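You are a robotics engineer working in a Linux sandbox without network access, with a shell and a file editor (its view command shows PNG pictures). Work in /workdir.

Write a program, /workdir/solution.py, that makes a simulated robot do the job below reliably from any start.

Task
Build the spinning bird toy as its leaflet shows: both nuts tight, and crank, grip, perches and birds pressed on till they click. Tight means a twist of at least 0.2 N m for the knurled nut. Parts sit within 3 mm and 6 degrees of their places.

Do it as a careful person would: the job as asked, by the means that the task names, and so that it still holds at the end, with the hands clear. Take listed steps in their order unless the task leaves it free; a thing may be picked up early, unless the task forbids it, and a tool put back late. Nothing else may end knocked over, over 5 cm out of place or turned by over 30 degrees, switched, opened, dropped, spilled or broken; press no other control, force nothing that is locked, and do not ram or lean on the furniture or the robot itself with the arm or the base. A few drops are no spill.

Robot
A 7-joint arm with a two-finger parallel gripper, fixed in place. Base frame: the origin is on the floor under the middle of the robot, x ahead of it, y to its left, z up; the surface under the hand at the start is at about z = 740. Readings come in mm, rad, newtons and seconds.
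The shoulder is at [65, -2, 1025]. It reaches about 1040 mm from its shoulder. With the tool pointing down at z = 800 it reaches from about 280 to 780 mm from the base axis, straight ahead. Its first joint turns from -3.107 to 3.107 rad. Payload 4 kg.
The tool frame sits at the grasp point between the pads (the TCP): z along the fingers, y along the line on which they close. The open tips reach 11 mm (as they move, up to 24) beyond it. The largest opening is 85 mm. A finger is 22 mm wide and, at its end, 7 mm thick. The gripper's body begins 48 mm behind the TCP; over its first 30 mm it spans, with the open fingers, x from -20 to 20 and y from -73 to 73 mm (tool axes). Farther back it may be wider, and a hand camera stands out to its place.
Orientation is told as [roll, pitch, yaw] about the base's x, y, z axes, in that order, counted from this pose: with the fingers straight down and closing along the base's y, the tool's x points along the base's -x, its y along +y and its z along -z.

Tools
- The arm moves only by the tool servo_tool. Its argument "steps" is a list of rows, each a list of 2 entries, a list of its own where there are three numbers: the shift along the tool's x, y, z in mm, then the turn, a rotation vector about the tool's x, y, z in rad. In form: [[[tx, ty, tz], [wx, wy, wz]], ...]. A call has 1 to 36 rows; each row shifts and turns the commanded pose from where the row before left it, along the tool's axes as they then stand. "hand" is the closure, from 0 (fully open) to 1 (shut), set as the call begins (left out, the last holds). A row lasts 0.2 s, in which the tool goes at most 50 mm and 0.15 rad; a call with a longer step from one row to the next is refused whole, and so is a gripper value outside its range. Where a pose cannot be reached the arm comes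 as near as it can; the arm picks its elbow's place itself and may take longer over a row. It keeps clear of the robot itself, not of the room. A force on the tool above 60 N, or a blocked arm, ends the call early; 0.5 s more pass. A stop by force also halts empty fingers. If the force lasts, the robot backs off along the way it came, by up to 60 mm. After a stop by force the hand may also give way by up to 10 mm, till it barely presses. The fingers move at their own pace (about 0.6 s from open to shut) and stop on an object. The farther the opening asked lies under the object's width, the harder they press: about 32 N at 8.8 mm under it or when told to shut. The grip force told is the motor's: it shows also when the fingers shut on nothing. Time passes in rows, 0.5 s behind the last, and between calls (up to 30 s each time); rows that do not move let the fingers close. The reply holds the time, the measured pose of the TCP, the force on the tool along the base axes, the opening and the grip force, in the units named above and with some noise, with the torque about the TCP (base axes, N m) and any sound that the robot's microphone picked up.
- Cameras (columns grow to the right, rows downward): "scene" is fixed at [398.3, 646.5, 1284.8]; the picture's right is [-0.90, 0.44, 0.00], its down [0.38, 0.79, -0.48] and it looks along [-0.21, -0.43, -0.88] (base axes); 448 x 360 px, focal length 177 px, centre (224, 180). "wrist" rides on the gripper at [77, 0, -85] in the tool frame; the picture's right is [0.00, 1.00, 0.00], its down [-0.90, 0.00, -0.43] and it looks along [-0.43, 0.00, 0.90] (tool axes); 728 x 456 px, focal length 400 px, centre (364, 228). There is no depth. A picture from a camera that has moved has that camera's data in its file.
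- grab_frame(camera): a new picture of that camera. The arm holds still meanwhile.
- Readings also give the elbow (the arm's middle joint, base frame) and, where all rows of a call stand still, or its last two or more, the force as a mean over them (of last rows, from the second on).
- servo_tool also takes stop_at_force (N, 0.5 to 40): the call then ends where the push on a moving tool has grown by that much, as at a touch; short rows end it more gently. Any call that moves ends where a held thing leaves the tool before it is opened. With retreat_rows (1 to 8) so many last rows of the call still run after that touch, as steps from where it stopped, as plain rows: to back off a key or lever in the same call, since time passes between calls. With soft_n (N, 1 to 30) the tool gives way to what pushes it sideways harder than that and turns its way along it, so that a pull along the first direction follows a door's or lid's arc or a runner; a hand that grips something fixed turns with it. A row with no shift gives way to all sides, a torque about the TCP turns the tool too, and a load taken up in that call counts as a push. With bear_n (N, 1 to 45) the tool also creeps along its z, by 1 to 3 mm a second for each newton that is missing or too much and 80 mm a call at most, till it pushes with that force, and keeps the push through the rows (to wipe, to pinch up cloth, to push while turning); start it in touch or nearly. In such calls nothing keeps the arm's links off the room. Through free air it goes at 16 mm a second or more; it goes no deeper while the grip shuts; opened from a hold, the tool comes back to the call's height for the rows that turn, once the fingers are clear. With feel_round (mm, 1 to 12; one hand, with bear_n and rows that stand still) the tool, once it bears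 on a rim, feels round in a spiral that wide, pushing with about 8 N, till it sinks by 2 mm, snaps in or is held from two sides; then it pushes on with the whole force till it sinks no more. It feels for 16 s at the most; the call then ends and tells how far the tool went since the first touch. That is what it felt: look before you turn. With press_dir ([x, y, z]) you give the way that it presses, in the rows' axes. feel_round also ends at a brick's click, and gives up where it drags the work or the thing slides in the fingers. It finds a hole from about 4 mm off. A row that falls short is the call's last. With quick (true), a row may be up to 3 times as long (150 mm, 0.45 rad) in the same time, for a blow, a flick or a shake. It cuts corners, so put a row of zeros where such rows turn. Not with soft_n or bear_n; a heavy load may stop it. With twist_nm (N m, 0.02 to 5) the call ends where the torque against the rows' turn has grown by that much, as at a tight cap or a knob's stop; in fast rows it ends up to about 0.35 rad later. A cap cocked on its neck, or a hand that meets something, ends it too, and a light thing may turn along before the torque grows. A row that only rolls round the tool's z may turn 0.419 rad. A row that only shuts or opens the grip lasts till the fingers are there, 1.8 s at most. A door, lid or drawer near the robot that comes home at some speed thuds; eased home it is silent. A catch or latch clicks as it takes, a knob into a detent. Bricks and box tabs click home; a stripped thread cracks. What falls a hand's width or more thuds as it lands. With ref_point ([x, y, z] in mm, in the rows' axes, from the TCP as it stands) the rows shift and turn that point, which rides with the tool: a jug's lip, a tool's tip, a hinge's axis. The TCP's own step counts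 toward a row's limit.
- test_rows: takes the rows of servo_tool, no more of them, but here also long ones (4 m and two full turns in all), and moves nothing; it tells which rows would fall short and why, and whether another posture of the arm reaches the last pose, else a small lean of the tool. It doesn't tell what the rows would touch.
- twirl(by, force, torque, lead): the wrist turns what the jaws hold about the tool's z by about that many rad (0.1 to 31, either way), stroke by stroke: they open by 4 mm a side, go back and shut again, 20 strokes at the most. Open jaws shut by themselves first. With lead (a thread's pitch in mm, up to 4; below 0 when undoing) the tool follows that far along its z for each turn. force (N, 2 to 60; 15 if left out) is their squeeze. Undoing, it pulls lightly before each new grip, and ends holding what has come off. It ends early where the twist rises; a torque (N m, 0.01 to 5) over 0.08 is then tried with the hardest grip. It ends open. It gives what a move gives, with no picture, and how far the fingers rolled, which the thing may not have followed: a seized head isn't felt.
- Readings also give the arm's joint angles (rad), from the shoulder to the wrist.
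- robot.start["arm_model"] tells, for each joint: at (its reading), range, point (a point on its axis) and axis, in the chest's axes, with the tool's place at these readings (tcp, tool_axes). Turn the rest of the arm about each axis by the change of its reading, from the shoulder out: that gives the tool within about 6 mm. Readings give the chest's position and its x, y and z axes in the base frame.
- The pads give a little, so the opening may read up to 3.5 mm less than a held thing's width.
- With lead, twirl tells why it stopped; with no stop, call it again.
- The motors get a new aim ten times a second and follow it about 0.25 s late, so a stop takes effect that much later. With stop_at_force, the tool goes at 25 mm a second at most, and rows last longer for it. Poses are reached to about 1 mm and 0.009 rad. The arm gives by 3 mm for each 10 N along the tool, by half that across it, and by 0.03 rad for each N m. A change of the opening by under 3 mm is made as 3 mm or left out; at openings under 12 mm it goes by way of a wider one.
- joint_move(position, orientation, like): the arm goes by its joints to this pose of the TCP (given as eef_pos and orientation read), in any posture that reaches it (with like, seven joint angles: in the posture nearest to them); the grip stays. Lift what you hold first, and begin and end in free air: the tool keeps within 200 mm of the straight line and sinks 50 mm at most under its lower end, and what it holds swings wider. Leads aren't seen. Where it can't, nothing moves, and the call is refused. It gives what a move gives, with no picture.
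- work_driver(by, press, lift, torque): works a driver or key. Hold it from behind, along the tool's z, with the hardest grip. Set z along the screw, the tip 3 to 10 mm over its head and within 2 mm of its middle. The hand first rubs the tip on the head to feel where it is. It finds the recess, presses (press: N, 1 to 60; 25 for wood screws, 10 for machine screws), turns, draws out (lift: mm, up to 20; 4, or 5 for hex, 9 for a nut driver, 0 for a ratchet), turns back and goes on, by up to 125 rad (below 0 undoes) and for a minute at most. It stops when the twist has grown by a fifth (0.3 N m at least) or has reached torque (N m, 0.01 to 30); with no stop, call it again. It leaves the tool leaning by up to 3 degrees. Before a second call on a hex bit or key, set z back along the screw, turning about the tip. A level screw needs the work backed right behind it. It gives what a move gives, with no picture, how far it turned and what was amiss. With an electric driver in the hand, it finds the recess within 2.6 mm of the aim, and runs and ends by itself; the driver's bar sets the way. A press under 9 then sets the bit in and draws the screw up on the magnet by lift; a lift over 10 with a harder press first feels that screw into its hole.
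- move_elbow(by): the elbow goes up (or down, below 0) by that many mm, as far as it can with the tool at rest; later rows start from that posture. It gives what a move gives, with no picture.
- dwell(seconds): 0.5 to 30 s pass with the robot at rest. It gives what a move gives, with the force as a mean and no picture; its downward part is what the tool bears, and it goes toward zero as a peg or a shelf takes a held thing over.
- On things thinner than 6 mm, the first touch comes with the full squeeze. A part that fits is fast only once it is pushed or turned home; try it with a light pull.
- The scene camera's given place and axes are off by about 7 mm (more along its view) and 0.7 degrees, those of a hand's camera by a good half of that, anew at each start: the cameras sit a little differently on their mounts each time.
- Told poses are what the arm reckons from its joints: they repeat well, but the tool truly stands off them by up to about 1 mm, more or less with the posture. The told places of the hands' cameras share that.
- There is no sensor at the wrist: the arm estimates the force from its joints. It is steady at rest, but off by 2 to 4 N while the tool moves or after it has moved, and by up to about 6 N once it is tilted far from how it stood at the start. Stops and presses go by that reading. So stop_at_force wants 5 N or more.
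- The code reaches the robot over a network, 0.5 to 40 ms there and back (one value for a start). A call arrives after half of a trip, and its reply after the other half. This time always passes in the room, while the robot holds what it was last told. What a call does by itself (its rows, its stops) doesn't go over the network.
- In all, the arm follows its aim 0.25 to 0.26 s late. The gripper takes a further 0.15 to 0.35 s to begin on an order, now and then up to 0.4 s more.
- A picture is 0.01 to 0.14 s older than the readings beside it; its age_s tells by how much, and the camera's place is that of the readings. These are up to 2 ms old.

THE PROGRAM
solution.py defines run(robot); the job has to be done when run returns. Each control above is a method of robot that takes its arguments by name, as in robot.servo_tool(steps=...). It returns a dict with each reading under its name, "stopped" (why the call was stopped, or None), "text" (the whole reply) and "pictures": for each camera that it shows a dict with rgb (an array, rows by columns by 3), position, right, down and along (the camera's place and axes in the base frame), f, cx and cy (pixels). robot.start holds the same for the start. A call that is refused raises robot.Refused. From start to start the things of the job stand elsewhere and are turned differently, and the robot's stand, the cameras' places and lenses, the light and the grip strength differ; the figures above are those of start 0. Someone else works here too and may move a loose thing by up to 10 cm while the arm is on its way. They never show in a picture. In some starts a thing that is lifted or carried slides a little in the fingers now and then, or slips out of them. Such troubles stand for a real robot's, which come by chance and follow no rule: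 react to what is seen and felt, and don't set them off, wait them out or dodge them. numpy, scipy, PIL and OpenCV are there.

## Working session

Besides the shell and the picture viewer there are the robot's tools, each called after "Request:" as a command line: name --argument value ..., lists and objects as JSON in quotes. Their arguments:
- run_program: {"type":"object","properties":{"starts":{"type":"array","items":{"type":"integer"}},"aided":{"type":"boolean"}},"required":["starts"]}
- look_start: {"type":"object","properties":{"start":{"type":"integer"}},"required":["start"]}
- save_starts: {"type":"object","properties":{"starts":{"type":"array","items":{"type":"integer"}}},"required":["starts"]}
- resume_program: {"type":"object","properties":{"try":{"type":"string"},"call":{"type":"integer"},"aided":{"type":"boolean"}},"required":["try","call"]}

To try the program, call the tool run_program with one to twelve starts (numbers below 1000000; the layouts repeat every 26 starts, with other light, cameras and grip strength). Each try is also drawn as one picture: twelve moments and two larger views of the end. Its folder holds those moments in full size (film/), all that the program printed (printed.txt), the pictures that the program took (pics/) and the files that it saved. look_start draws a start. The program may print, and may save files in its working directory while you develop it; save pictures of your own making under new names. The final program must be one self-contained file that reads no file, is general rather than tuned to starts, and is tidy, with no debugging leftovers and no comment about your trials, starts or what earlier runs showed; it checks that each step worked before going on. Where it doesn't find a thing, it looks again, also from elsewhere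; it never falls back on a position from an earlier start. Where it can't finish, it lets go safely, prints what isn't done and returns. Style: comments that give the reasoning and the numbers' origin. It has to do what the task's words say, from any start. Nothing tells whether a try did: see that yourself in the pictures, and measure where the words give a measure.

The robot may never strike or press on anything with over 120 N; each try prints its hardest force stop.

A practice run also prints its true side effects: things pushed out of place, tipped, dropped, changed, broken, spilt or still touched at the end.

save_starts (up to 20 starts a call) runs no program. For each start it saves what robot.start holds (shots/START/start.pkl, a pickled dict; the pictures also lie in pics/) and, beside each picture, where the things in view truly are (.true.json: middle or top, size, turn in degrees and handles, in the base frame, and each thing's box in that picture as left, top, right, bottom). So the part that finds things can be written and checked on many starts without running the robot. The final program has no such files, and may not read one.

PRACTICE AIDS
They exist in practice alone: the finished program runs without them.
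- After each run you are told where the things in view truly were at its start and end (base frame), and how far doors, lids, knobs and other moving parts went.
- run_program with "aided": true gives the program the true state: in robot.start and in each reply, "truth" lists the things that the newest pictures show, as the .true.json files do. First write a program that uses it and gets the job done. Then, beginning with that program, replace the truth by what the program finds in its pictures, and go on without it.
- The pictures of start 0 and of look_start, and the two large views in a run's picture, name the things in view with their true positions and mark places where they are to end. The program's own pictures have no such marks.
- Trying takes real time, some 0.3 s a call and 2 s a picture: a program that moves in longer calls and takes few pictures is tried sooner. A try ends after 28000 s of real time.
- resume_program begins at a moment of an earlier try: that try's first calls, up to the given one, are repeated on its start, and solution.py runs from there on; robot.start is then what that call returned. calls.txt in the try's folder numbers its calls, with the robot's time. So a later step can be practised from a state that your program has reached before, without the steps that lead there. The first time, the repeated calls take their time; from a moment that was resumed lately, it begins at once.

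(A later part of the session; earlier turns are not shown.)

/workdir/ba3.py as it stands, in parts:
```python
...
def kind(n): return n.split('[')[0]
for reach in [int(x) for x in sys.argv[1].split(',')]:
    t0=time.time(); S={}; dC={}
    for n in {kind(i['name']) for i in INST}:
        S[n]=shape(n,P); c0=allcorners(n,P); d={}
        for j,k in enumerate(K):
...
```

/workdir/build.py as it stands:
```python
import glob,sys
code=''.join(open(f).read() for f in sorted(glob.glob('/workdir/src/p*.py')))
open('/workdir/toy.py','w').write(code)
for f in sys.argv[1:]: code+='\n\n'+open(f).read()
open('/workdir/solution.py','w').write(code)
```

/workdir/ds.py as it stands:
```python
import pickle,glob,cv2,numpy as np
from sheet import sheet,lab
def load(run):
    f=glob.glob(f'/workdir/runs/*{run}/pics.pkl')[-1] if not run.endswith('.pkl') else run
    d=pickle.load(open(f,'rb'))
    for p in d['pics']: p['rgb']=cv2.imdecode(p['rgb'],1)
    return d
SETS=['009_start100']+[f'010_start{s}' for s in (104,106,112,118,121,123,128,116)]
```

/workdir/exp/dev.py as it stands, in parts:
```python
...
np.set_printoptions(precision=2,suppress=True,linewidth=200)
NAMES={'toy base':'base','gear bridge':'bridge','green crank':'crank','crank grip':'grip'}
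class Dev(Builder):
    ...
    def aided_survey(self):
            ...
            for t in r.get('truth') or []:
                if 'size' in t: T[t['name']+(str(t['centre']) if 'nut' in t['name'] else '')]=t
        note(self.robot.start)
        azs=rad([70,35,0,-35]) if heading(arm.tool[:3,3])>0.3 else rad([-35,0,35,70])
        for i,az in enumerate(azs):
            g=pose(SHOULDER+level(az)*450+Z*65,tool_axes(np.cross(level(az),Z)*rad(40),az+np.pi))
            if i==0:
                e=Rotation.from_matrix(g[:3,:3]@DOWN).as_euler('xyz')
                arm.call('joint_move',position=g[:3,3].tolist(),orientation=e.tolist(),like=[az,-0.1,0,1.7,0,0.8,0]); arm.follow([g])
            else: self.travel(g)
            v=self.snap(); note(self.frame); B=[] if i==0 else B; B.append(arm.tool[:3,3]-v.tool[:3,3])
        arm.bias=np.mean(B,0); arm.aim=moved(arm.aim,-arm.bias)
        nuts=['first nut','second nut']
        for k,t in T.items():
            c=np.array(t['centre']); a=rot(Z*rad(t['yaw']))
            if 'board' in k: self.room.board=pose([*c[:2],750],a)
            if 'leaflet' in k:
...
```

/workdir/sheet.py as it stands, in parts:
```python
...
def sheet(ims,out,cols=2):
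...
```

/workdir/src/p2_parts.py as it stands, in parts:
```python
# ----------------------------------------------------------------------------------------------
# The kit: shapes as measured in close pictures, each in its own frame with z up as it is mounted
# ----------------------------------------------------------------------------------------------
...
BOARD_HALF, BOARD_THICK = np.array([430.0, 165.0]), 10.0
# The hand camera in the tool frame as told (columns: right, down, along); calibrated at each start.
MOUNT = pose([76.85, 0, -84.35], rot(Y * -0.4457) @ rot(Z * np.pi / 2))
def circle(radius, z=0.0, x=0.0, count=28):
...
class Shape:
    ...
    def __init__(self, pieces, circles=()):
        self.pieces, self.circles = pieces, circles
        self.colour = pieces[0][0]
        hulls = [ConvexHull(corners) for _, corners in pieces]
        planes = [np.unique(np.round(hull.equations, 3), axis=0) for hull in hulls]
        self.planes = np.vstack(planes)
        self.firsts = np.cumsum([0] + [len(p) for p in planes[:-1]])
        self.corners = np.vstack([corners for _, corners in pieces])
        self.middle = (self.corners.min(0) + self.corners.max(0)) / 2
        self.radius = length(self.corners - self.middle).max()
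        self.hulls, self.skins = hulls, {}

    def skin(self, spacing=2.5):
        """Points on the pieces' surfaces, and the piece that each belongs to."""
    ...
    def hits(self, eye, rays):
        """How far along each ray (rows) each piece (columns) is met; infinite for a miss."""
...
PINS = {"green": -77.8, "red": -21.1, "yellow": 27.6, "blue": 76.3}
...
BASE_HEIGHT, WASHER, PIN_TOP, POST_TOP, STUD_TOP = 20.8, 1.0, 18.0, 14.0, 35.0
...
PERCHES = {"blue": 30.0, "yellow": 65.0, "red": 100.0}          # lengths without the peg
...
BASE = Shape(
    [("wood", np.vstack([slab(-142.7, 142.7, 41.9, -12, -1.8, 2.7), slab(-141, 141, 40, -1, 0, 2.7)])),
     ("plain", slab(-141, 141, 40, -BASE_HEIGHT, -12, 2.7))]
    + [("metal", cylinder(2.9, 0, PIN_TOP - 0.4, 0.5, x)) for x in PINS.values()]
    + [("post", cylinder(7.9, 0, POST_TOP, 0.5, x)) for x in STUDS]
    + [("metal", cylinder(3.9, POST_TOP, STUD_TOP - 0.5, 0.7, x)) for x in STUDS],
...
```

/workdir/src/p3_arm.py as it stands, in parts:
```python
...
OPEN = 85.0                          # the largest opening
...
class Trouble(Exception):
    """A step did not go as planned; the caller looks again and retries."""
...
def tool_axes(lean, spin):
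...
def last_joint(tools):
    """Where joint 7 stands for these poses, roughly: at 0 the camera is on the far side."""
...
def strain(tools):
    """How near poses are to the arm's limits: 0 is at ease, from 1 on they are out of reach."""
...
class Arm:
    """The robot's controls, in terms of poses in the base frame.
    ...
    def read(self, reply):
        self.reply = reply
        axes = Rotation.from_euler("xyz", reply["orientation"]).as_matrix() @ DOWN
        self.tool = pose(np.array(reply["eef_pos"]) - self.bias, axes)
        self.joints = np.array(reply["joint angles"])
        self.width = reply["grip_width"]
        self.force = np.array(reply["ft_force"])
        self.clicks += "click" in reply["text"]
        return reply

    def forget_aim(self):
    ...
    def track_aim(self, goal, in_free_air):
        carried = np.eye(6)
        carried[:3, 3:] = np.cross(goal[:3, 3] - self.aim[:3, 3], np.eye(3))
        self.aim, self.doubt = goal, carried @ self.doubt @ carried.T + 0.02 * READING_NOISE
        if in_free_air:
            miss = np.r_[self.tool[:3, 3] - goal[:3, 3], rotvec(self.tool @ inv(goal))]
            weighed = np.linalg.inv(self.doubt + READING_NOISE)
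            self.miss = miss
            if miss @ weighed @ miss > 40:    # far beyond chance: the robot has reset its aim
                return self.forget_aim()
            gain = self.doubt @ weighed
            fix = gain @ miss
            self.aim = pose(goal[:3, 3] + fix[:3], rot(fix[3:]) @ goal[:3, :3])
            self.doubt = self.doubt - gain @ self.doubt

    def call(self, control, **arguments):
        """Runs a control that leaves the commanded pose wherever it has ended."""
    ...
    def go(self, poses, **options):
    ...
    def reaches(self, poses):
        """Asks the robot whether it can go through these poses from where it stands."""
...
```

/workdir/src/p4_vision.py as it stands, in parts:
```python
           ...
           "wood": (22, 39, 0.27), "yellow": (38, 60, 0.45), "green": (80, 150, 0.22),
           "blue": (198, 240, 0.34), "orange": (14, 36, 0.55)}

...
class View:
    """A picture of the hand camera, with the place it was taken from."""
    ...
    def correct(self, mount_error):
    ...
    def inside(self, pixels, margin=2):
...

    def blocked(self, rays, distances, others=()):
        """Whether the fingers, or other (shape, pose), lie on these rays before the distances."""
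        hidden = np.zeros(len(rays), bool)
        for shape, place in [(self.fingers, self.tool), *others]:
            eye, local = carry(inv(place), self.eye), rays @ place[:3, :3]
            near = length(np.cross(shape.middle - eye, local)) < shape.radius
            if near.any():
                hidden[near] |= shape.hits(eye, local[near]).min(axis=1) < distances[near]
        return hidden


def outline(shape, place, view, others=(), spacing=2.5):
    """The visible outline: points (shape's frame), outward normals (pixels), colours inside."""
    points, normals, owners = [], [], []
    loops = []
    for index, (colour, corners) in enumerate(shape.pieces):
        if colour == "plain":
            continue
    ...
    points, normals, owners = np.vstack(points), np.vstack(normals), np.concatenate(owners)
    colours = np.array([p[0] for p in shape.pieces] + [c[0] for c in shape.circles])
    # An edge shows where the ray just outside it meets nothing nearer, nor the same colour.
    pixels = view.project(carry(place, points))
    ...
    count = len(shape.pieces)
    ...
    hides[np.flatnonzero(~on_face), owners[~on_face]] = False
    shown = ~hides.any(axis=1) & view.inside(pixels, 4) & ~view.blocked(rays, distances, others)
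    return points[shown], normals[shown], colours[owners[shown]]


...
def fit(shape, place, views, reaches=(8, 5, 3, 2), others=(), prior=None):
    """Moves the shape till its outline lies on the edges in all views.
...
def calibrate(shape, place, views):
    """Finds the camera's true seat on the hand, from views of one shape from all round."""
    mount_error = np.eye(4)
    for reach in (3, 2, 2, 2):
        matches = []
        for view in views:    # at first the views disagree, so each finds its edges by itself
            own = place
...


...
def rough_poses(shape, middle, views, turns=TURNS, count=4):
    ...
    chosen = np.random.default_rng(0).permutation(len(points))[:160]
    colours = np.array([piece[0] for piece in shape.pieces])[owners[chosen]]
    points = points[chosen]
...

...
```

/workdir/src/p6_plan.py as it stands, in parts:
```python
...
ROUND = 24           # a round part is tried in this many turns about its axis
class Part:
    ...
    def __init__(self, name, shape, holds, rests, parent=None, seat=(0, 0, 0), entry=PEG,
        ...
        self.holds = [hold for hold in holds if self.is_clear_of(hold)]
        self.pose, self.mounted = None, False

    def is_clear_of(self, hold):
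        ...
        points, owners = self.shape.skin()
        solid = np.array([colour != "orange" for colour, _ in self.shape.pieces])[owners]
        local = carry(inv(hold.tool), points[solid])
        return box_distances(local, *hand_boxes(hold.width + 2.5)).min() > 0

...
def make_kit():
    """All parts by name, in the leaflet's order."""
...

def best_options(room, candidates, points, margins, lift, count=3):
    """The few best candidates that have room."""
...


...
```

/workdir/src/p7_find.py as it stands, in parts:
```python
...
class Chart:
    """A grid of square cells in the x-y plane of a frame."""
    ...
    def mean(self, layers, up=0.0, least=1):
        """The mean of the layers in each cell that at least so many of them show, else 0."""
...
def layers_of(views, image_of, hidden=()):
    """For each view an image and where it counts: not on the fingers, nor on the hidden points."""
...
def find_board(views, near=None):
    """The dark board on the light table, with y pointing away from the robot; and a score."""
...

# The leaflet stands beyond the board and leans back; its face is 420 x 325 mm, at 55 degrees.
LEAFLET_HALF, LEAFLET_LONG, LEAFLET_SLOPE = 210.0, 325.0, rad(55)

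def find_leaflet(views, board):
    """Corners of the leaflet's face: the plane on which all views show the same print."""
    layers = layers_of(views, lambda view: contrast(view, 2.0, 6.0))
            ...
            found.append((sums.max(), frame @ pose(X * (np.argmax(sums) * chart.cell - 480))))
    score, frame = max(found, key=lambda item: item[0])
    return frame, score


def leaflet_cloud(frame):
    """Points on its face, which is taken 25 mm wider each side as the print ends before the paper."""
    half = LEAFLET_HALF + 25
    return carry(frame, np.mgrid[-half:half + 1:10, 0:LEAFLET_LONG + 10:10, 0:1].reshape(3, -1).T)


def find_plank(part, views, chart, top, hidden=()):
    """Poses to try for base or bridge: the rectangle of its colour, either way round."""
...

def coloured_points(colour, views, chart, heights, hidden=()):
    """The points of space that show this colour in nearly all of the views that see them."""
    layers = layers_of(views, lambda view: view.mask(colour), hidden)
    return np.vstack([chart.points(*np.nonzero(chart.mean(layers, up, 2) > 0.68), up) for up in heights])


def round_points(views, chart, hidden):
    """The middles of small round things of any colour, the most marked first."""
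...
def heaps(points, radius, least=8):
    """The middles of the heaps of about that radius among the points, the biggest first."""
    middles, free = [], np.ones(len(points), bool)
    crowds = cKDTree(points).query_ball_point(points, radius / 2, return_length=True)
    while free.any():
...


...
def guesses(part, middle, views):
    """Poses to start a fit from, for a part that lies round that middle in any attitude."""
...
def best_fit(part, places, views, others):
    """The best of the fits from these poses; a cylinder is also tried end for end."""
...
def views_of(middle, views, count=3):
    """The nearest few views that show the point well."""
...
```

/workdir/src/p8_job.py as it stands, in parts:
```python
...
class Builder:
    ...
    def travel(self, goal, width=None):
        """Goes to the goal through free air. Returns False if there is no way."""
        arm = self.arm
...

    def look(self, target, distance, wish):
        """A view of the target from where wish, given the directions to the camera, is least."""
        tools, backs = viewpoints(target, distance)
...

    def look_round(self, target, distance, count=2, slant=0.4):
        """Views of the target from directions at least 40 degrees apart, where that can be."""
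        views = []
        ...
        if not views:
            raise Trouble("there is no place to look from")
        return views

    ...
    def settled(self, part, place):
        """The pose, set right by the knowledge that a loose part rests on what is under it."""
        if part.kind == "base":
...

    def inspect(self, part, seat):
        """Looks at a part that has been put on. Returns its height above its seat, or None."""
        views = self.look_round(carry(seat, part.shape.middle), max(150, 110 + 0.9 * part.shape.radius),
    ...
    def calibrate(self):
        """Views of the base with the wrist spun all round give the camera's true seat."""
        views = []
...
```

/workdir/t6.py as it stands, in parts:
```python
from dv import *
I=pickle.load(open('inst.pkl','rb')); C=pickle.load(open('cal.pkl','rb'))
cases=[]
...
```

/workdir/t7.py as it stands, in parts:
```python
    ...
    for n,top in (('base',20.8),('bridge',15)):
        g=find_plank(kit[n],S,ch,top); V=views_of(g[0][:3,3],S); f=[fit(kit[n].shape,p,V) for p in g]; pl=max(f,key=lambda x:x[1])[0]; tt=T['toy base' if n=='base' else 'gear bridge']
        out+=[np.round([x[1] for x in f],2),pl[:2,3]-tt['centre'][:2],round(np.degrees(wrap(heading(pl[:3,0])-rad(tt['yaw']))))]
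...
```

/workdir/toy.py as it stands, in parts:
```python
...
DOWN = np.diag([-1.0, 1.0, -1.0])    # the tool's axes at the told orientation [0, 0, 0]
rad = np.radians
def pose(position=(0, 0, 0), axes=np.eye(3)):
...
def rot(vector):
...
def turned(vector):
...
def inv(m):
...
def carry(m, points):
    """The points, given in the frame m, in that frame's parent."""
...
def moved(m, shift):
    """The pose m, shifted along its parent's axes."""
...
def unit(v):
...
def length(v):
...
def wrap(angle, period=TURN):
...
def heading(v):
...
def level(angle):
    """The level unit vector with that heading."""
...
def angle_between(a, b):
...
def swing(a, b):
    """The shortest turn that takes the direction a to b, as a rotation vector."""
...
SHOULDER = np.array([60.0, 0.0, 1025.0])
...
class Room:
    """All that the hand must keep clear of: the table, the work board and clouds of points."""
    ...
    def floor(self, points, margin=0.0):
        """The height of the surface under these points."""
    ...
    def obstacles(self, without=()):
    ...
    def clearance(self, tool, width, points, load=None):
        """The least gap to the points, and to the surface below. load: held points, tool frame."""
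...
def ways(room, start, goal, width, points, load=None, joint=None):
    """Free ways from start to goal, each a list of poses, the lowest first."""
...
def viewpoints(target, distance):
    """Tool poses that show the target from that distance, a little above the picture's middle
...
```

View /workdir/v/s.png

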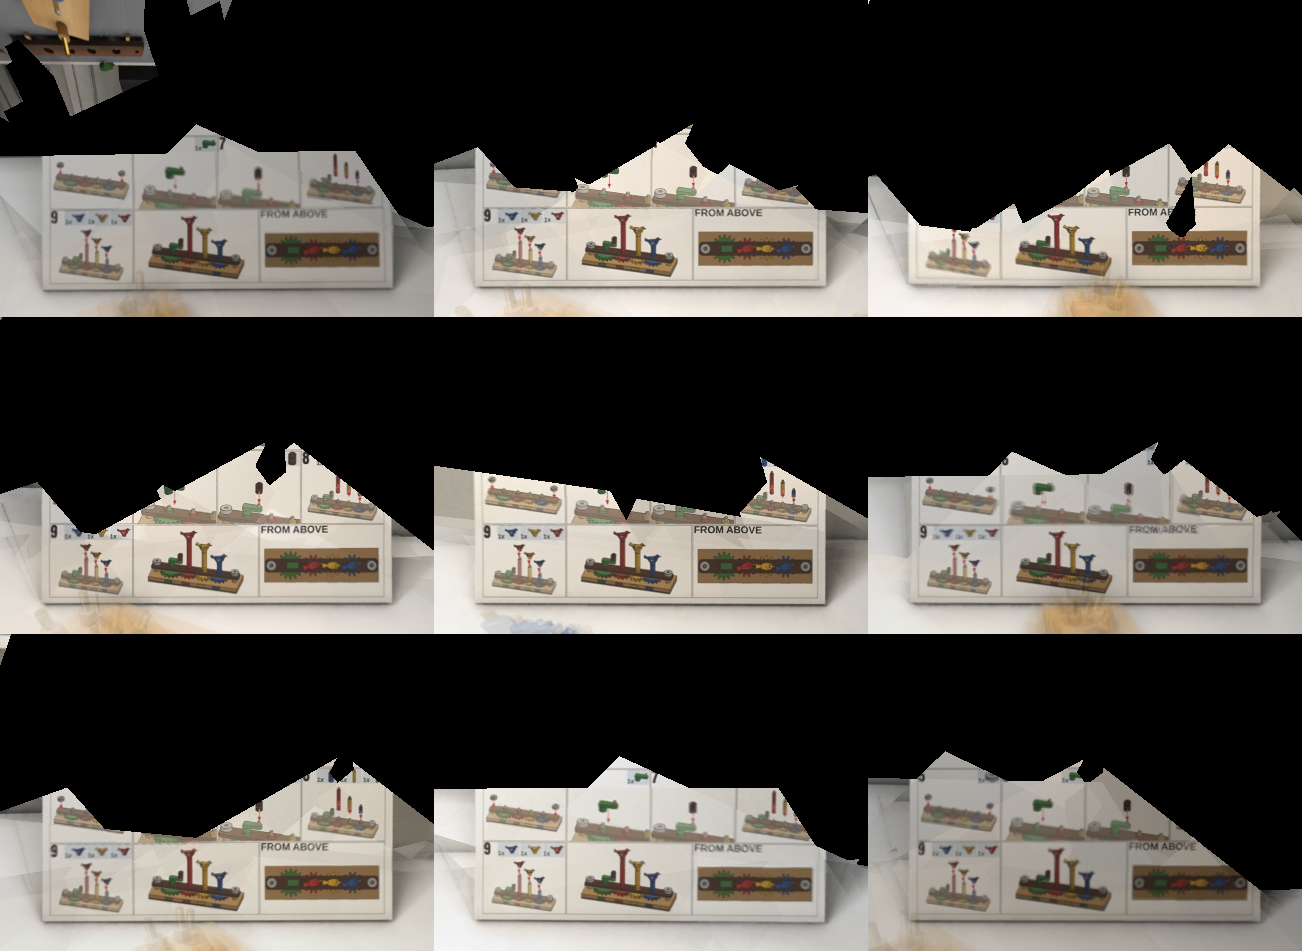

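```bash
cd /workdir && sed -i 's/its face is 420 x 325 mm, at 55 degrees/its face is 420 x 306 mm, at 60 degrees/; s/= 210.0, 325.0, rad(55)/= 210.0, 306.0, rad(60)/' src/p7_find.py && python3 build.py && cat > tr.py <<'EOF'
import json,glob,numpy as np
def layout(L):
    T={}; nuts=[]
    for s in glob.glob('/workdir/shots/*'):
        if int(s.split('/')[-1])%26!=L: continue
        for f in glob.glob(s+'/pics/*.true.json'):
            j=json.load(open(f)); j=j if isinstance(j,list) else j.get('things') or list(j.values())[0]
            for t in j:
                if 'size' not in t: continue
                if 'nut' in t['name']:
                    if all(np.linalg.norm(np.array(t['centre'])-n['centre'])>10 for n in nuts): nuts.append(t)
                else: T[t['name']]=t
    return T,nuts
EOF
cat > t9.py <<'EOF'
from dv import *
from tr import layout
for L in range(26):
    T,n=layout(L)
    try: b,B=T['toy base'],T['grey work board']
    except KeyError as e: print(L,e); continue
    P=pose([*b['centre'][:2],771],rot(Z*rad(b['yaw']))); Q=pose([*B['centre'][:2],750],rot(Z*rad(B['yaw'])))
    pts=carry(P,[[x,0,0] for x in (-125.8,-77.8,76.3,125.8)]); loc=carry(inv(Q),pts)
    per=[round(float(min(length((pts[[0,3]]-T[k]['centre'])[:,:2])))) for k in ('red perch','yellow perch') if k in T]
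    print(L,'r',length((pts-SHOULDER)[:,:2]).round()[[0,3]],'over',(np.abs(loc[:,1])-165).round(),'rel yaw',round(wrap(b['yaw']-B['yaw'],360)),'tilt',b['tilt'],'perch-stud',per)
EOF
python3 t9.py; python3 t7.py | cut -d'|' -f2
```

```text
0 r [657. 586.] over [  11.  -15.  -97. -123.] rel yaw -32 tilt 0 perch-stud [154, 139]
1 'grey work board'
2 r [801. 582.] over [  60.   12. -141. -139.] rel yaw -85 tilt 1 perch-stud [214, 176]
3 'grey work board'
4 r [662. 540.] over [ -37.  -51.  -96. -110.] rel yaw -163 tilt 0 perch-stud [108, 142]
5 r [603. 584.] over [-68. -54. -12.   2.] rel yaw 164 tilt 0 perch-stud [76, 98]
6 'grey work board'
7 r [581. 620.] over [-120. -120. -120. -120.] rel yaw 0 tilt 0 perch-stud [106, 85]
8 r [733. 688.] over [ 31.   9. -61. -84.] rel yaw -27 tilt 0 perch-stud [76, 85]
9 'grey work board'
10 r [632. 657.] over [-120. -120. -120. -120.] rel yaw 0 tilt 0 perch-stud [106, 86]
11 'grey work board'
12 r [515. 622.] over [-158. -122.   -5.   32.] rel yaw 131 tilt 1 perch-stud [208]
13 'grey work board'
14 r [574. 678.] over [-129. -120.  -90.  -81.] rel yaw 11 tilt 0 perch-stud [55, 69]
15 r [507. 506.] over [-155. -162. -147. -140.] rel yaw 172 tilt 0 perch-stud [165, 122]
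16 r [436. 488.] over [-161. -164. -155. -152.] rel yaw -4 tilt 0 perch-stud [178, 138]
17 'grey work board'
18 r [561. 518.] over [-113. -119. -137. -143.] rel yaw -173 tilt 0 perch-stud [166, 157]
19 r [700. 561.] over [  37.   -3. -129. -161.] rel yaw -55 tilt 1 perch-stud [138, 86]
20 'grey work board'
21 r [632. 550.] over [ -88. -100. -140. -153.] rel yaw -165 tilt 0 perch-stud [118, 122]
22 'grey work board'
23 'grey work board'
24 r [545. 548.] over [-87. -75. -38. -26.] rel yaw 166 tilt 0 perch-stud [59, 66]
25 'grey work board'
 leaf 19.0 [ 15.72 -98.24] 1.0 1.0s 1.3s 
 leaf 23.0 [ 10.79 -98.87] -0.0 1.0s 1.3s 
 leaf 11.9 [  12.09 -104.25] -0.8 1.0s 1.2s 
 leaf 12.6 [   8.52 -100.94] 0.2 0.9s 1.2s 
 leaf 22.1 [  14.3  -108.68] -0.5 1.0s 1.3s 
 leaf 7.8 [  19.99 -100.7 ] 5.7 0.9s 1.2s 
 leaf 8.5 [  14.11 -114.88] 1.0 0.9s 1.3s 
 leaf 26.6 [   7.52 -105.74] 0.7 1.0s 1.2s 
 leaf 8.8 [   2.33 -112.98] 0.2 1.0s 1.3s 
```

```bash
cd /workdir && cp src/p8_job.py old_p8_job.py && rm src/p8_job.py && python3 - <<'EOF'
s=open('src/p4_vision.py').read()
old=s[s.index("    def blocked(self"):s.index("def outline(")]
new='''    def blocked(self, rays, distances, others=(), colours=None):
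        """Whether the fingers, or other (shape, pose), lie on these rays before the distances.

        With colours, a piece that lies behind also counts if it has the ray's colour.
        """
        hidden = np.zeros(len(rays), bool)
        for shape, place in [(self.fingers, self.tool), *others]:
            eye, local = carry(inv(place), self.eye), rays @ place[:3, :3]
            near = length(np.cross(shape.middle - eye, local)) < shape.radius
            if near.any():
                met = shape.hits(eye, local[near])
                hidden[near] |= met.min(axis=1) < distances[near]
                if colours is not None:
                    behind = np.char.replace(shape.colours, "walnut", "brown")[met.argmin(axis=1)]
                    hidden[near] |= np.isfinite(met.min(axis=1)) & (behind == colours[near])
        return hidden


'''
s=s.replace(old,new)
s=s.replace('''    colours = np.array([p[0] for p in shape.pieces] + [c[0] for c in shape.circles])
''','''    colours = np.array([*shape.colours, *[ring[0] for ring in shape.circles]])
''')
s=s.replace('''    shown = ~hides.any(axis=1) & view.inside(pixels, 4) & ~view.blocked(rays, distances, others)
''','''    shown = ~hides.any(axis=1) & view.inside(pixels, 4)
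    shown &= ~view.blocked(rays, distances, others, colours[owners])
''')
s=s.replace("    colours = np.array([piece[0] for piece in shape.pieces])[owners[chosen]]","    colours = shape.colours[owners[chosen]]")
s=s.replace('''    mount_error = np.eye(4)
    for reach in (3, 2, 2, 2):''','''    mount_error = np.eye(4)
    for view in views:
        view.correct(mount_error)
    for reach in (3, 2, 2, 2):''')
s=s.replace('"blue": (198, 240, 0.34)','"blue": (198, 240, 0.38)')
open('src/p4_vision.py','w').write(s)
s=open('src/p2_parts.py').read()
s=s.replace("        self.colour = pieces[0][0]\n","        self.colours = np.array([colour for colour, _ in pieces])\n        self.colour = pieces[0][0]\n")
open('src/p2_parts.py','w').write(s)
s=open('src/p6_plan.py').read()
s=s.replace('''        solid = np.array([colour != "orange" for colour, _ in self.shape.pieces])[owners]
''','''        solid = self.shape.colours[owners] != "orange"      # the beak gives the pads no hold
''')
open('src/p6_plan.py','w').write(s)
s=open('src/p7_find.py').read()
s=s.replace('''def leaflet_cloud(frame):
    """Points on its face, which is taken 25 mm wider each side as the print ends before the paper."""
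    half = LEAFLET_HALF + 25
    return carry(frame, np.mgrid[-half:half + 1:10, 0:LEAFLET_LONG + 10:10, 0:1].reshape(3, -1).T)
''','''def leaflet_cloud(frame, doubt):
    """Points on its face, taken wider (the print ends before the paper) and nearer by the doubt."""
    half = LEAFLET_HALF + 20 + doubt
    face = np.mgrid[-half:half + 1:10, -doubt:LEAFLET_LONG + 10:10, 0:1].reshape(3, -1).T
    return carry(frame, face + Z * doubt)
''').replace('"""Corners of the leaflet\'s face: the plane on which all views show the same print."""','"""The middle of the leaflet\'s lower edge: on its plane all views show the same print."""')
s=s.replace('''    score, frame = max(found, key=lambda item: item[0])
    return frame, score
''','''    return max(found, key=lambda item: item[0])[1]
''')
open('src/p7_find.py','w').write(s)
EOF
cat > src/p8_observe.py <<'EOF'


# ----------------------------------------------------------------------------------------------
# Looking: the observer moves the hand camera about and keeps track of where everything is
# ----------------------------------------------------------------------------------------------

GOOD_FIT = 0.5       # a right pose lays 0.65 to 0.9 of the outline on edges, a wrong one under 0.4
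SCAN_HEIGHT = 340.0  # from here the hand passes over everything, and a nut is still 30 pixels wide


class Observer:
    def __init__(self, robot):
        self.robot, self.arm, self.room, self.kit = robot, Arm(robot), Room(), make_kit()
        self.base = self.kit["base"]
        self.mount_error = np.eye(4)
        self.part = self.hold = self.held = None     # what is in the hand, how, and its pose there

    def log(self, *words):  #DEV
        pass  #DEV
  #DEV
    def put(self, part, place):
        part.pose = place
        self.room.clouds[part.name] = carry(place, part.shape.skin()[0])

    def forget(self, part):
        part.pose = None
        self.room.clouds.pop(part.name, None)

    def put_toy(self, place):
        """Notes a new pose of the base, and so of all that is mounted on it."""
        shift = place @ inv(self.base.pose)
        for part in self.kit.values():
            if part is self.base or part.on_pin:
                self.put(part, shift @ part.pose)

    def loose_parts(self, *without):
        return [part for part in self.kit.values()
                if part is not self.base and not part.on_pin and part not in without]

    def others(self, *without):
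        return [(part.shape, part.pose) for part in self.kit.values()
                if part.pose is not None and part is not self.part and part not in without]

    def covers(self, colour=None):
        """The corners of the known parts' pieces, or only of those with that colour."""
        found = []
        for shape, place in self.others():
            rings = [(own, circle(radius, z, x)) for own, x, z, radius, _ in shape.circles]
            found += [carry(place, corners) for own, corners in shape.pieces + rings if colour in (None, own)]
        return found

    # -- getting about

    def snap(self):
        self.frame = self.robot.grab_frame(camera="wrist")  #DEV
        return View(self.frame["pictures"]["wrist"], self.arm.width, self.mount_error)  #DEV
        picture = self.robot.grab_frame(camera="wrist")["pictures"]["wrist"]
        return View(picture, self.arm.width, self.mount_error)

    def travel(self, goal, width=None):
        """Goes to the goal through free air. Returns False if there is no way."""
        arm = self.arm
        load = None if self.part is None else carry(self.held, self.part.shape.skin(5.0)[0])
        points = self.room.obstacles([self.part.name] if self.part else [])
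        for poses in ways(self.room, arm.aim, goal, max(arm.width, width or 0), points, load, arm.joints[6]):
            if arm.reaches(poses):
                arm.go(poses, width=width, rest=1)
                return True
        return False

    def look(self, target, distance, wish):
        """A view of the target from where wish, given the directions to the camera, is least."""
        tools, backs = viewpoints(target, distance)
        strains = strain(tools)
        costs = (wish(backs, tools) + 3 * strains ** 2 + 1e3 * (strains > 0.9)
                 + length(tools[:, :3, 3] - self.arm.aim[:3, 3]) / 300
                 + 0.3 * np.abs(last_joint(tools) - self.arm.joints[6]))
        points = self.room.obstacles()
        around = points[np.abs(length(points - target) - distance / 2 - 20) < distance / 2 - 20] - target
        tries = 0
        for index in np.argsort(costs):
            if costs[index] > 500 or tries == 8:
                break
            along = around @ backs[index]
            if (np.any((along > 0) & (length(around) ** 2 - along ** 2 < 12 ** 2))
                    or min(self.room.clearance(tools[index], OPEN, points)) < 12):
                continue
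            tries += 1
            if self.travel(tools[index], OPEN):
                return self.snap()
        return None

    def look_round(self, target, distance, count=2, slant=0.4):
        """Views of the target from directions at least 40 degrees apart, where that can be."""
        views = []
        for _ in range(count):
            def wish(backs, _):
                return 3 * np.abs(angle_between(backs, Z) - slant) + sum(
                    8 * np.maximum(0.7 - angle_between(backs, view.eye - target), 0) for view in views)
            view = self.look(target, distance, wish) or self.look(target, distance + 70, wish)
            views += [view] if view else []
        if not views:
            raise Trouble("there is no place to look from")
        return views

    def scan(self, across=30.0):
        """Views straight down along the board, so close together that three show each spot."""
        board = self.room.board
        targets = carry(board, [[along, across, 0] for along in np.arange(-440, 441, 110)])
        if length(targets[-1] - self.arm.aim[:3, 3]) < length(targets[0] - self.arm.aim[:3, 3]):
            targets = targets[::-1]
        views = [self.look(target, SCAN_HEIGHT, lambda backs, tools: 4 * angle_between(backs, Z)
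                           + 2 * np.abs(tools[:, :3, 1] @ board[:3, 0])) for target in targets]
        return [view for view in views if view]

    def overview(self, headings):
        """Views outwards from a ring that lies higher than anything on the table."""
        arm, views = self.arm, []
        for towards in sorted(rad(headings), reverse=bool(heading(arm.aim[:3, 3]) > 0.3)):
            goal = pose(SHOULDER + 450 * level(towards) + 65 * Z,
                        tool_axes(np.cross(level(towards), Z) * rad(40), towards + np.pi))
            if not views:    # the planning assumes the elbow up and joints 3 and 5 near zero
                angles = Rotation.from_matrix(goal[:3, :3] @ DOWN).as_euler("xyz")
                try:
                    arm.call("joint_move", position=goal[:3, 3].tolist(), orientation=angles.tolist(),
                             like=[towards, -0.1, 0, 1.7, 0, 0.8, 0])
                except self.robot.Refused:
                    continue
            if self.travel(goal, OPEN):
                views.append(self.snap())
                arm.rebias(views[-1].tool, 1 / len(views))
        return views

    # -- finding things

    def board_chart(self, cell):
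        """The board and a strip of the table round it."""
        return Chart(self.room.board, -BOARD_HALF - [130, 110], BOARD_HALF + [130, 150], cell)

    def survey(self):
        """Finds the board, the leaflet and all parts, and calibrates the camera on the base."""
        room, high = self.room, self.overview([70, 35, 0, -35])
        room.board, score = find_board(high)
        if score < 0.015:    # a board in plain sight gives 0.025 to 0.06
            high += self.overview([105, 52, 17, -17, -70])
            room.board, score = find_board(high)
        if score < 0.01:
            raise Trouble("the work board is not to be seen")
        views = self.scan()
        chart = self.board_chart(4.0)
        room.clouds["leaflet"] = leaflet_cloud(find_leaflet(high + views, room.board), 20)
        room.clouds["unsorted"] = np.vstack([coloured_points(colour, views, chart, np.arange(10, 116, 8))
                                             for colour in PINS])
        close = self.calibrate(find_plank(self.base, views, chart, BASE_HEIGHT))
        for view in high + views:
            view.correct(self.mount_error)
        room.board, _ = find_board(views, room.board)
        room.clouds["leaflet"] = leaflet_cloud(find_leaflet(high + views + close, room.board), 6)
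        self.find_parts(self.loose_parts(), views, self.board_chart(4.0))
        del room.clouds["unsorted"]
        # The board carries wooden pegs and a cradle, up to 13 mm high, that fingertips could meet.
        tops = coloured_points("wood", views, Chart(room.board, 6 - BOARD_HALF, BOARD_HALF - 6, 2.0),
                               (4, 7, 10, 13), self.covers(), 0.5)
        room.clouds["fixtures"] = np.vstack([tops, tops - 4 * Z])
        self.log("survey", views + high)  #DEV

    def calibrate(self, places):
        """Views of the base with the wrist spun all round give the camera's true seat."""
        self.put(self.base, places[0])
        views = [self.look(places[0][:3, 3], distance, lambda backs, tools: 4 * np.abs(
                 angle_between(backs, Z) - slant) + 3 * np.abs(last_joint(tools) - joint))
                 for joint, slant, distance in ((0, 0.1, 260), (-1.4, 0.7, 200), (-2.4, 0.3, 200),
                                                (-2.4, 0.8, 230), (0, 0.8, 200), (1.4, 0.7, 200),
                                                (2.4, 0.3, 170), (2.4, 0.8, 230))]
        views = [view for view in views if view]
        if len(views) < 4:
            raise Trouble("the base cannot be seen from enough sides")
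        mount_error, place, quality = max((calibrate(BASE, place, views) for place in places),
                                          key=lambda found: found[2])
        self.log("calibrate", self.base, quality, place, views)  #DEV
        if quality < 0.6:
            raise Trouble("the views of the base do not agree")
        self.mount_error = mount_error
        for view in views:
            view.correct(mount_error)
        self.put(self.base, place)
        return views

    def find_parts(self, parts, views, chart, on_others=False):
        """Looks for the parts on the chart. What is known already is blanked out of the views."""
        # The dull ones come last, when all that might be taken for them is blanked out.
        for part in sorted(parts, key=lambda part: {"bridge": -1, "grip": 1, "nut": 2}.get(part.kind, 0)):
            colour = part.shape.colour
            hidden = self.covers(colour if on_others else None)
            if part.kind in ("base", "bridge"):
                groups = [find_plank(part, views, chart, BASE_HEIGHT if part is self.base else top, hidden)
                          for top in ((15,) if part is self.base else (15, 45))]
                middles = [carry(places[0], part.shape.middle) for places in groups]
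            elif part.kind == "nut":
                middles = round_points(views, chart, hidden)[:8]
            else:
                heights = np.arange(-7, PERCHES.get(colour, 0) + 50, chart.cell)
                middles = heaps(coloured_points(colour, views, chart, heights, hidden), part.shape.radius + 4)[:5]
            best = None, GOOD_FIT - 0.05
            for index, middle in enumerate(middles):
                near = views_of(middle, views)
                if len(near) > 1 and best[1] < 0.72:
                    places = groups[index] if part.kind in ("base", "bridge") else guesses(part, middle, near)
                    found = best_fit(part, places, near, self.others(part))
                    self.log("candidate", part, found[1], found[0], near)  #DEV
                    best = max(best, found, key=lambda found: found[1])
            if best[0] is not None:
                self.put(part, self.settled(part, best[0]))

    def settled(self, part, place):
        """The pose, set right by the knowledge that a loose part rests on what is under it."""
        if part is self.base:
            return place
        up = place[2, :3]
        rests = [Z, -Z, *part.rests] + [unit(up * [1, 1, 0])] * (part.symmetry == ROUND)
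        rest = min(rests, key=lambda rest: angle_between(rest, up))
        # Outlines give the tilt to 2 degrees; that of the short, dark grip only to 6.
        if angle_between(rest, up) < rad(9 if part.kind == "grip" else 3.5):
            middle = pose(part.shape.middle)
            place = place @ middle @ turned(swing(rest, up)) @ inv(middle)
        points = carry(place, part.shape.skin()[0])
        sunk = (self.room.floor(points, -3) - points[:, 2]).max()
        return moved(place, Z * sunk) if -1.5 < sunk < 3 else place

    def measure(self, part):
        """Looks at a loose part closely. Returns whether it is about where it was thought to be."""
        big = part.kind in ("base", "bridge")
        views = self.look_round(part.middle(), max(150, 110 + 1.1 * part.shape.radius), 2 + big)
        others = self.others(part)
        place, quality = best_fit(part, [part.pose] + [part.pose @ turned(Z * np.pi)] * big, views, others)
        if quality < 0.7 and not big:
            place, quality = max((place, quality), best_fit(part, guesses(part, part.middle(), views),
                                                            views, others), key=lambda found: found[1])
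        self.log("measure", part, quality, place, views)  #DEV
        if quality > GOOD_FIT and part is self.base:
            self.put_toy(place)
        elif quality > GOOD_FIT:
            self.put(part, self.settled(part, place))
        return quality > GOOD_FIT

    def search(self, part):
        """Looks for a part that has gone: first round its last place, then all over the table."""
        old, last = part.pose, None if part.pose is None else part.middle()
        self.forget(part)
        if last is not None:
            last[2] = self.room.board[2, 3]
            views = self.look_round(last, SCAN_HEIGHT, 3, 0.35)
            span = 170 + part.shape.radius
            for on_others in (False, True):
                if part.pose is None:
                    self.find_parts([part], views, Chart(pose(last), (-span, -span), (span, span), 4.0), on_others)
        if part.pose is None:
            views = self.scan(-70) + self.scan(130)
            for on_others in (False, True):
                if part.pose is None:
                    self.find_parts([part], views, self.board_chart(4.0), on_others)
        if part is self.base:    # what is mounted has gone with it
            found, part.pose = part.pose, old
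            self.put_toy(old if found is None else found)
        if part.pose is None:
            raise Trouble(f"the {part.name} is nowhere to be seen")

    def locate(self, part):
        if part.pose is None or not self.measure(part):
            self.search(part)
            if not self.measure(part):
                raise Trouble(f"the {part.name} cannot be made out")

    def inspect(self, part, seat):
        """Looks at a part that has been put on. Returns its height above its seat, or None."""
        views = self.look_round(carry(seat, part.shape.middle), max(150, 110 + 0.9 * part.shape.radius),
                                slant=0.8)
        others, prior = self.others(part), (seat, seat, [0.5, 0.5, 5, 0.005, 0.005, 1])
        places = [moved(seat, Z * up) for up in (0, 4, 8)]
        place, quality = max((fit(part.shape, place, views, (6, 4, 2), others, prior) for place in places),
                             key=lambda found: found[1])
        if quality < GOOD_FIT and part.symmetry < ROUND and part.freedom > 1:    # it may have been spun
            places = [seat @ turned(Z * angle / part.symmetry) for angle in rad(np.arange(0, 360, 20))]
            place, quality = max((fit(part.shape, place, views, (8, 4, 2), others, (place, *prior[1:]))
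                                  for place in places), key=lambda found: found[1])
        self.log("inspect", part, quality, place, views)  #DEV
        if quality < 0.35:
            return None
        own = inv(seat) @ place
        self.put(part, seat @ turned(Z * heading(own[:3, 0])))
        return own[2, 3]
EOF
python3 - <<'EOF'
s=open('/workdir/src/p7_find.py').read()
s=s.replace("def coloured_points(colour, views, chart, heights, hidden=()):","def coloured_points(colour, views, chart, heights, hidden=(), share=0.68):").replace("chart.mean(layers, up, 2) > 0.68","chart.mean(layers, up, 2) > share")
s=s.replace("    middles, free = [], np.ones(len(points), bool)\n    crowds","    middles, free = [], np.ones(len(points), bool)\n    crowds")
open('/workdir/src/p7_find.py','w').write(s)
s=open('/workdir/src/p3_arm.py').read()
s=s.replace('''        self.clicks += "click" in reply["text"]
        return reply
''','''        self.clicks += any(line.startswith("heard") and ("snap" in line or "click" in line)
                           for line in reply["text"].splitlines())
        return reply

    def rebias(self, tool, share):
        """Moves the readings that share of the way to the tool's place as the camera has it."""
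        shift = share * (tool[:3, 3] - self.tool[:3, 3])
        self.bias, self.tool, self.aim = self.bias - shift, moved(self.tool, shift), moved(self.aim, shift)
''').replace("            self.miss = miss\n","")
open('/workdir/src/p3_arm.py','w').write(s)
s=open('/workdir/src/p6_plan.py').read()
s=s.replace("        self.pose, self.mounted = None, False\n","        self.pose, self.on_pin, self.fast = None, False, False\n        self.bad_picks = []          # tool poses from which taking it went wrong\n")
open('/workdir/src/p6_plan.py','w').write(s)
EOF
python3 build.py && cat > t10.py <<'EOF'
from dv import *
import time,sys
C=pickle.load(open('cal.pkl','rb')); I=pickle.load(open('inst.pkl','rb'))
NAMES={'toy base':'base','gear bridge':'bridge','green crank':'crank','crank grip':'grip'}
kit0=make_kit(); ims=[]
class O(Observer):
    def __init__(s): s.kit=copy.deepcopy(kit0); s.base=s.kit['base']; s.room=Room(); s.part=None; s.c={}
    def log(s,w,p,q,pl,v): s.c.setdefault(p.name,[]).append(round(float(q),2))
for st in [SETS[int(k)] for k in sys.argv[1].split(',')]:
    d=load(st); o=O(); S=[View(p,p['width'],C[st][0]) for p in d['pics'] if p['tag']=='survey']
    o.room.board,_=find_board([View(p,p['width']) for p in d['pics'] if p['tag']=='ring']); o.room.board,_=find_board(S,o.room.board); o.put(o.base,C[st][1])
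    t=time.time(); o.find_parts(o.loose_parts(),S,o.board_chart(4.0)); t=time.time()-t; out=[]
    for n,p in list(o.kit.items())[1:]:
        T=[t for q in d['pics'] for t in q['truth'] or [] if NAMES.get(t['name'],t['name'])==n or (p.kind=='nut' and 'nut' in t['name'])]
        e='MISSING' if p.pose is None else round(min([length(np.array(t['centre'])-p.middle()) for t in T]+[999]))
        out.append(f"{n[:2]+p.kind[:2]} {e} {o.c.get(n)}".replace(', ',' '))
    print(st[-3:],f'{t:.0f}s',' | '.join(out))
    ch=Chart(o.room.board,6-BOARD_HALF,BOARD_HALF-6,2.0); tops=coloured_points('wood',S,ch,(4,7,10,13),o.covers(),0.5)
    ch=Chart(o.room.board,-BOARD_HALF-30,BOARD_HALF+30,1.3); im=np.dstack([ch.mean(layers_of(S,lambda v:v.rgb[...,k]),5) for k in (2,1,0)]).clip(0,255).astype(np.uint8)
    for x,y,_ in carry(inv(ch.corner),tops)/1.3: im[int(round(y)),int(round(x))]=(255,0,255)
    ims.append(im[::-1])
sheet(ims,f'v/s{sys.argv[1][0]}.png',2)
EOF
(python3 t10.py 0,1,2,3,4 > o1.txt 2>&1 & python3 t10.py 5,6,7,8 > o2.txt 2>&1; wait); cat o1.txt o2.txt
```

```text
100 21s grge MISSING [0.21 0.19 0.08 0.19] | rege 1 [0.78] | yege 3 [0.78] | blge MISSING [0.42 0.27 0.23 0.18 0.2] | brbr 0 [0.89] | finu 158 [0.57 0.5 0.57 0.53 0.53 0.41 0.54 0.44] | senu 135 [0.57 0.5 0.53 0.53 0.41 0.44 0.61 0.54] | crcr MISSING [0.18 0.44 0.22 0.19 0.28] | grgr 9 [0.38 0.73] | blpe 3 [0.15 0.21 0.43 0.85] | yepe 2 [0.28 0.67 0.18 0.16] | repe 1 [0.88] | blbi 5 [0.22 0.42 0.23 0.74] | yebi MISSING [0.38 0.16 0.22] | rebi 7 [0.36 0.24 0.26 0.57]
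104 29s grge 1 [0.81] | rege MISSING [0.31 0.15 0.24 0.2 0.14] | yege MISSING [0.16 0.27 0.15 0.11 0.09] | blge MISSING [0.17 0.26 0.24 0.15 0.17] | brbr 1 [0.84] | finu 493 [0.64 0.53 0.51 0.52 0.44 0.49 0.51 0.51] | senu 101 [0.53 0.51 0.52 0.44 0.49 0.51 0.51 0.59] | crcr 17 [0.54 0.24 0.22 0.46] | grgr 1 [0.44 0.86] | blpe 10 [0.12 0.69 0.14 0.44 0.65] | yepe 5 [0.21 0.33 0.19 0.61 0.2] | repe 1 [0.14 0.33 0.84] | blbi MISSING [0.26 0.44 0.32 0.16 0.23] | yebi MISSING [0.25 0.26 0.27 0.22 0.24] | rebi 8 [0.18 0.24 0.49 0.21]
106 25s grge MISSING [0.18 0.16 0.1 0.16] | rege 2 [0.65 0.24 0.2 0.23 0.11] | yege 4 [0.64 0.23 0.2 0.15 0.18] | blge 3 [0.73] | brbr 2 [0.67 0.47] | finu 588 [0.62 0.61 0.4 0.56 0.48 0.45 0.44] | senu 436 [0.61 0.4 0.56 0.48 0.45 0.44 0.48] | crcr 7 [0.18 0.17 0.5 0.2 0.25] | grgr 1 [0.92] | blpe 3 [0.44 0.88] | yepe 9 [0.45 0.36 0.7] | repe 1 [0.34 0.89] | blbi MISSING [0.41 0.23] | yebi 8 [0.63 0.44 0.24] | rebi MISSING [0.45 0.35 0.27]
112 24s grge MISSING [0.25 0.28 0.1 0.08] | rege MISSING [0.19 0.29 0.25 0.15 0.25] | yege 1 [0.83] | blge 2 [0.69 0.26 0.22 0.25 0.19] | brbr 1 [0.78] | finu 466 [0.65 0.49 0.53 0.45 0.38 0.53 0.46] | senu 213 [0.49 0.53 0.45 0.38 0.53 0.46] | crcr 15 [0.23 0.56 0.23 0.29 0.22] | grgr 4 [0.46 0.7 0.35 0.76] | blpe 4 [0.47 0.91] | yepe 3 [0.36 0.64 0.3 0.25] | repe 0 [0.16 0.39 0.86] | blbi MISSING [0.36 0.36] | yebi 4 [0.71 0.37 0.26] | rebi MISSING [0.2 0.43 0.25 0.36 0.36]
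118 25s grge MISSING [0.16 0.23 0.14 0.1 0.18] | rege MISSING [0.22 0.26 0.2 0.18 0.18] | yege 5 [0.71 0.28 0.24 0.09 0.1] | blge MISSING [0.21 0.31 0.23 0.14 0.2] | brbr 1 [0.81] | finu 473 [0.59 0.63 0.48 0.5 0.57 0.53 0.51 0.47] | senu 599 [0.59 0.48 0.5 0.57 0.53 0.51 0.47 0.54] | crcr 1 [0.22 0.6 0.2 0.16 0.26] | grgr 1 [0.43 0.89] | blpe 12 [0.17 0.39 0.69 0.21 0.75] | yepe 4 [0.35 0.37 0.66 0.22 0.17] | repe 1 [0.16 0.88] | blbi 7 [0.22 0.49 0.29 0.32 0.15] | yebi MISSING [0.45 0.34 0.2 0.32 0.25] | rebi 11 [0.25 0.47 0.22 0.22 0.23]
121 22s grge 1 [0.82] | rege 1 [0.8] | yege MISSING [0.24 0.14 0.17 0.22] | blge MISSING [0.3 0.22 0.19 0.15 0.23] | brbr 1 [0.83] | finu 508 [0.58 0.63 0.58 0.48 0.46 0.47 0.44] | senu 412 [0.58 0.58 0.48 0.46 0.47 0.44 0.48] | crcr 1 [0.76] | grgr 1 [0.75] | blpe 1 [0.14 0.46 0.86] | yepe 1 [0.26 0.71 0.18 0.18] | repe 0 [0.31 0.87] | blbi MISSING [0.21 0.36 0.24 0.39 0.19] | yebi MISSING [0.4 0.3 0.25 0.25] | rebi 18 [0.47 0.38 0.24 0.25]
123 28s grge MISSING [0.17 0.43 0.1 0.18] | rege MISSING [0.19 0.27 0.18 0.22 0.14] | yege MISSING [0.31 0.23 0.13 0.17] | blge MISSING [0.44 0.26 0.21 0.18 0.12] | brbr 1 [0.82] | finu 484 [0.47 0.59 0.54 0.57 0.58 0.54 0.54 0.45] | senu 373 [0.47 0.54 0.57 0.58 0.54 0.54 0.45 0.54] | crcr 24 [0.25 0.56 0.23 0.2 0.22] | grgr 3 [0.42 0.77] | blpe 1 [0.3 0.25 0.29 0.85] | yepe 1 [0.17 0.4 0.59 0.32] | repe 1 [0.15 0.82] | blbi MISSING [0.21 0.38 0.26 0.37 0.2] | yebi MISSING [0.21 0.24 0.35 0.37 0.21] | rebi MISSING [0.2 0.4 0.22 0.22 0.27]
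128 26s grge MISSING [0.16 0.38 0.11 0.1 0.18] | rege 7 [0.49 0.19 0.21 0.16 0.16] | yege 3 [0.78] | blge MISSING [0.35 0.19 0.14 0.15 0.13] | brbr 2 [0.87] | finu 648 [0.59 0.51 0.56 0.49 0.61 0.47 0.59] | senu 568 [0.59 0.51 0.56 0.49 0.47 0.59 0.55] | crcr 1 [0.24 0.75] | grgr 2 [0.37 0.37 0.92] | blpe 1 [0.19 0.22 0.34 0.87] | yepe 1 [0.81] | repe 1 [0.86] | blbi MISSING [0.2 0.24 0.37 0.2 0.23] | yebi MISSING [0.44 0.2 0.34] | rebi MISSING [0.39 0.2 0.25]
116 24s grge MISSING [0.14 0.24 0.12 0.1 0.22] | rege 1 [0.86] | yege 4 [0.66 0.28 0.11 0.11 0.19] | blge MISSING [0.22 0.2 0.16 0.19 0.13] | brbr 2 [0.77] | finu 455 [0.52 0.62 0.57 0.46 0.52 0.4 0.45 0.53] | senu 269 [0.52 0.57 0.46 0.52 0.4 0.45 0.53 0.57] | crcr 1 [0.16 0.6 0.19 0.14 0.21] | grgr 3 [0.39 0.81] | blpe 1 [0.21 0.36 0.87] | yepe 4 [0.39 0.54] | repe 0 [0.35 0.84] | blbi MISSING [0.22 0.35 0.32 0.23] | yebi MISSING [0.38 0.39] | rebi 2 [0.78]
```

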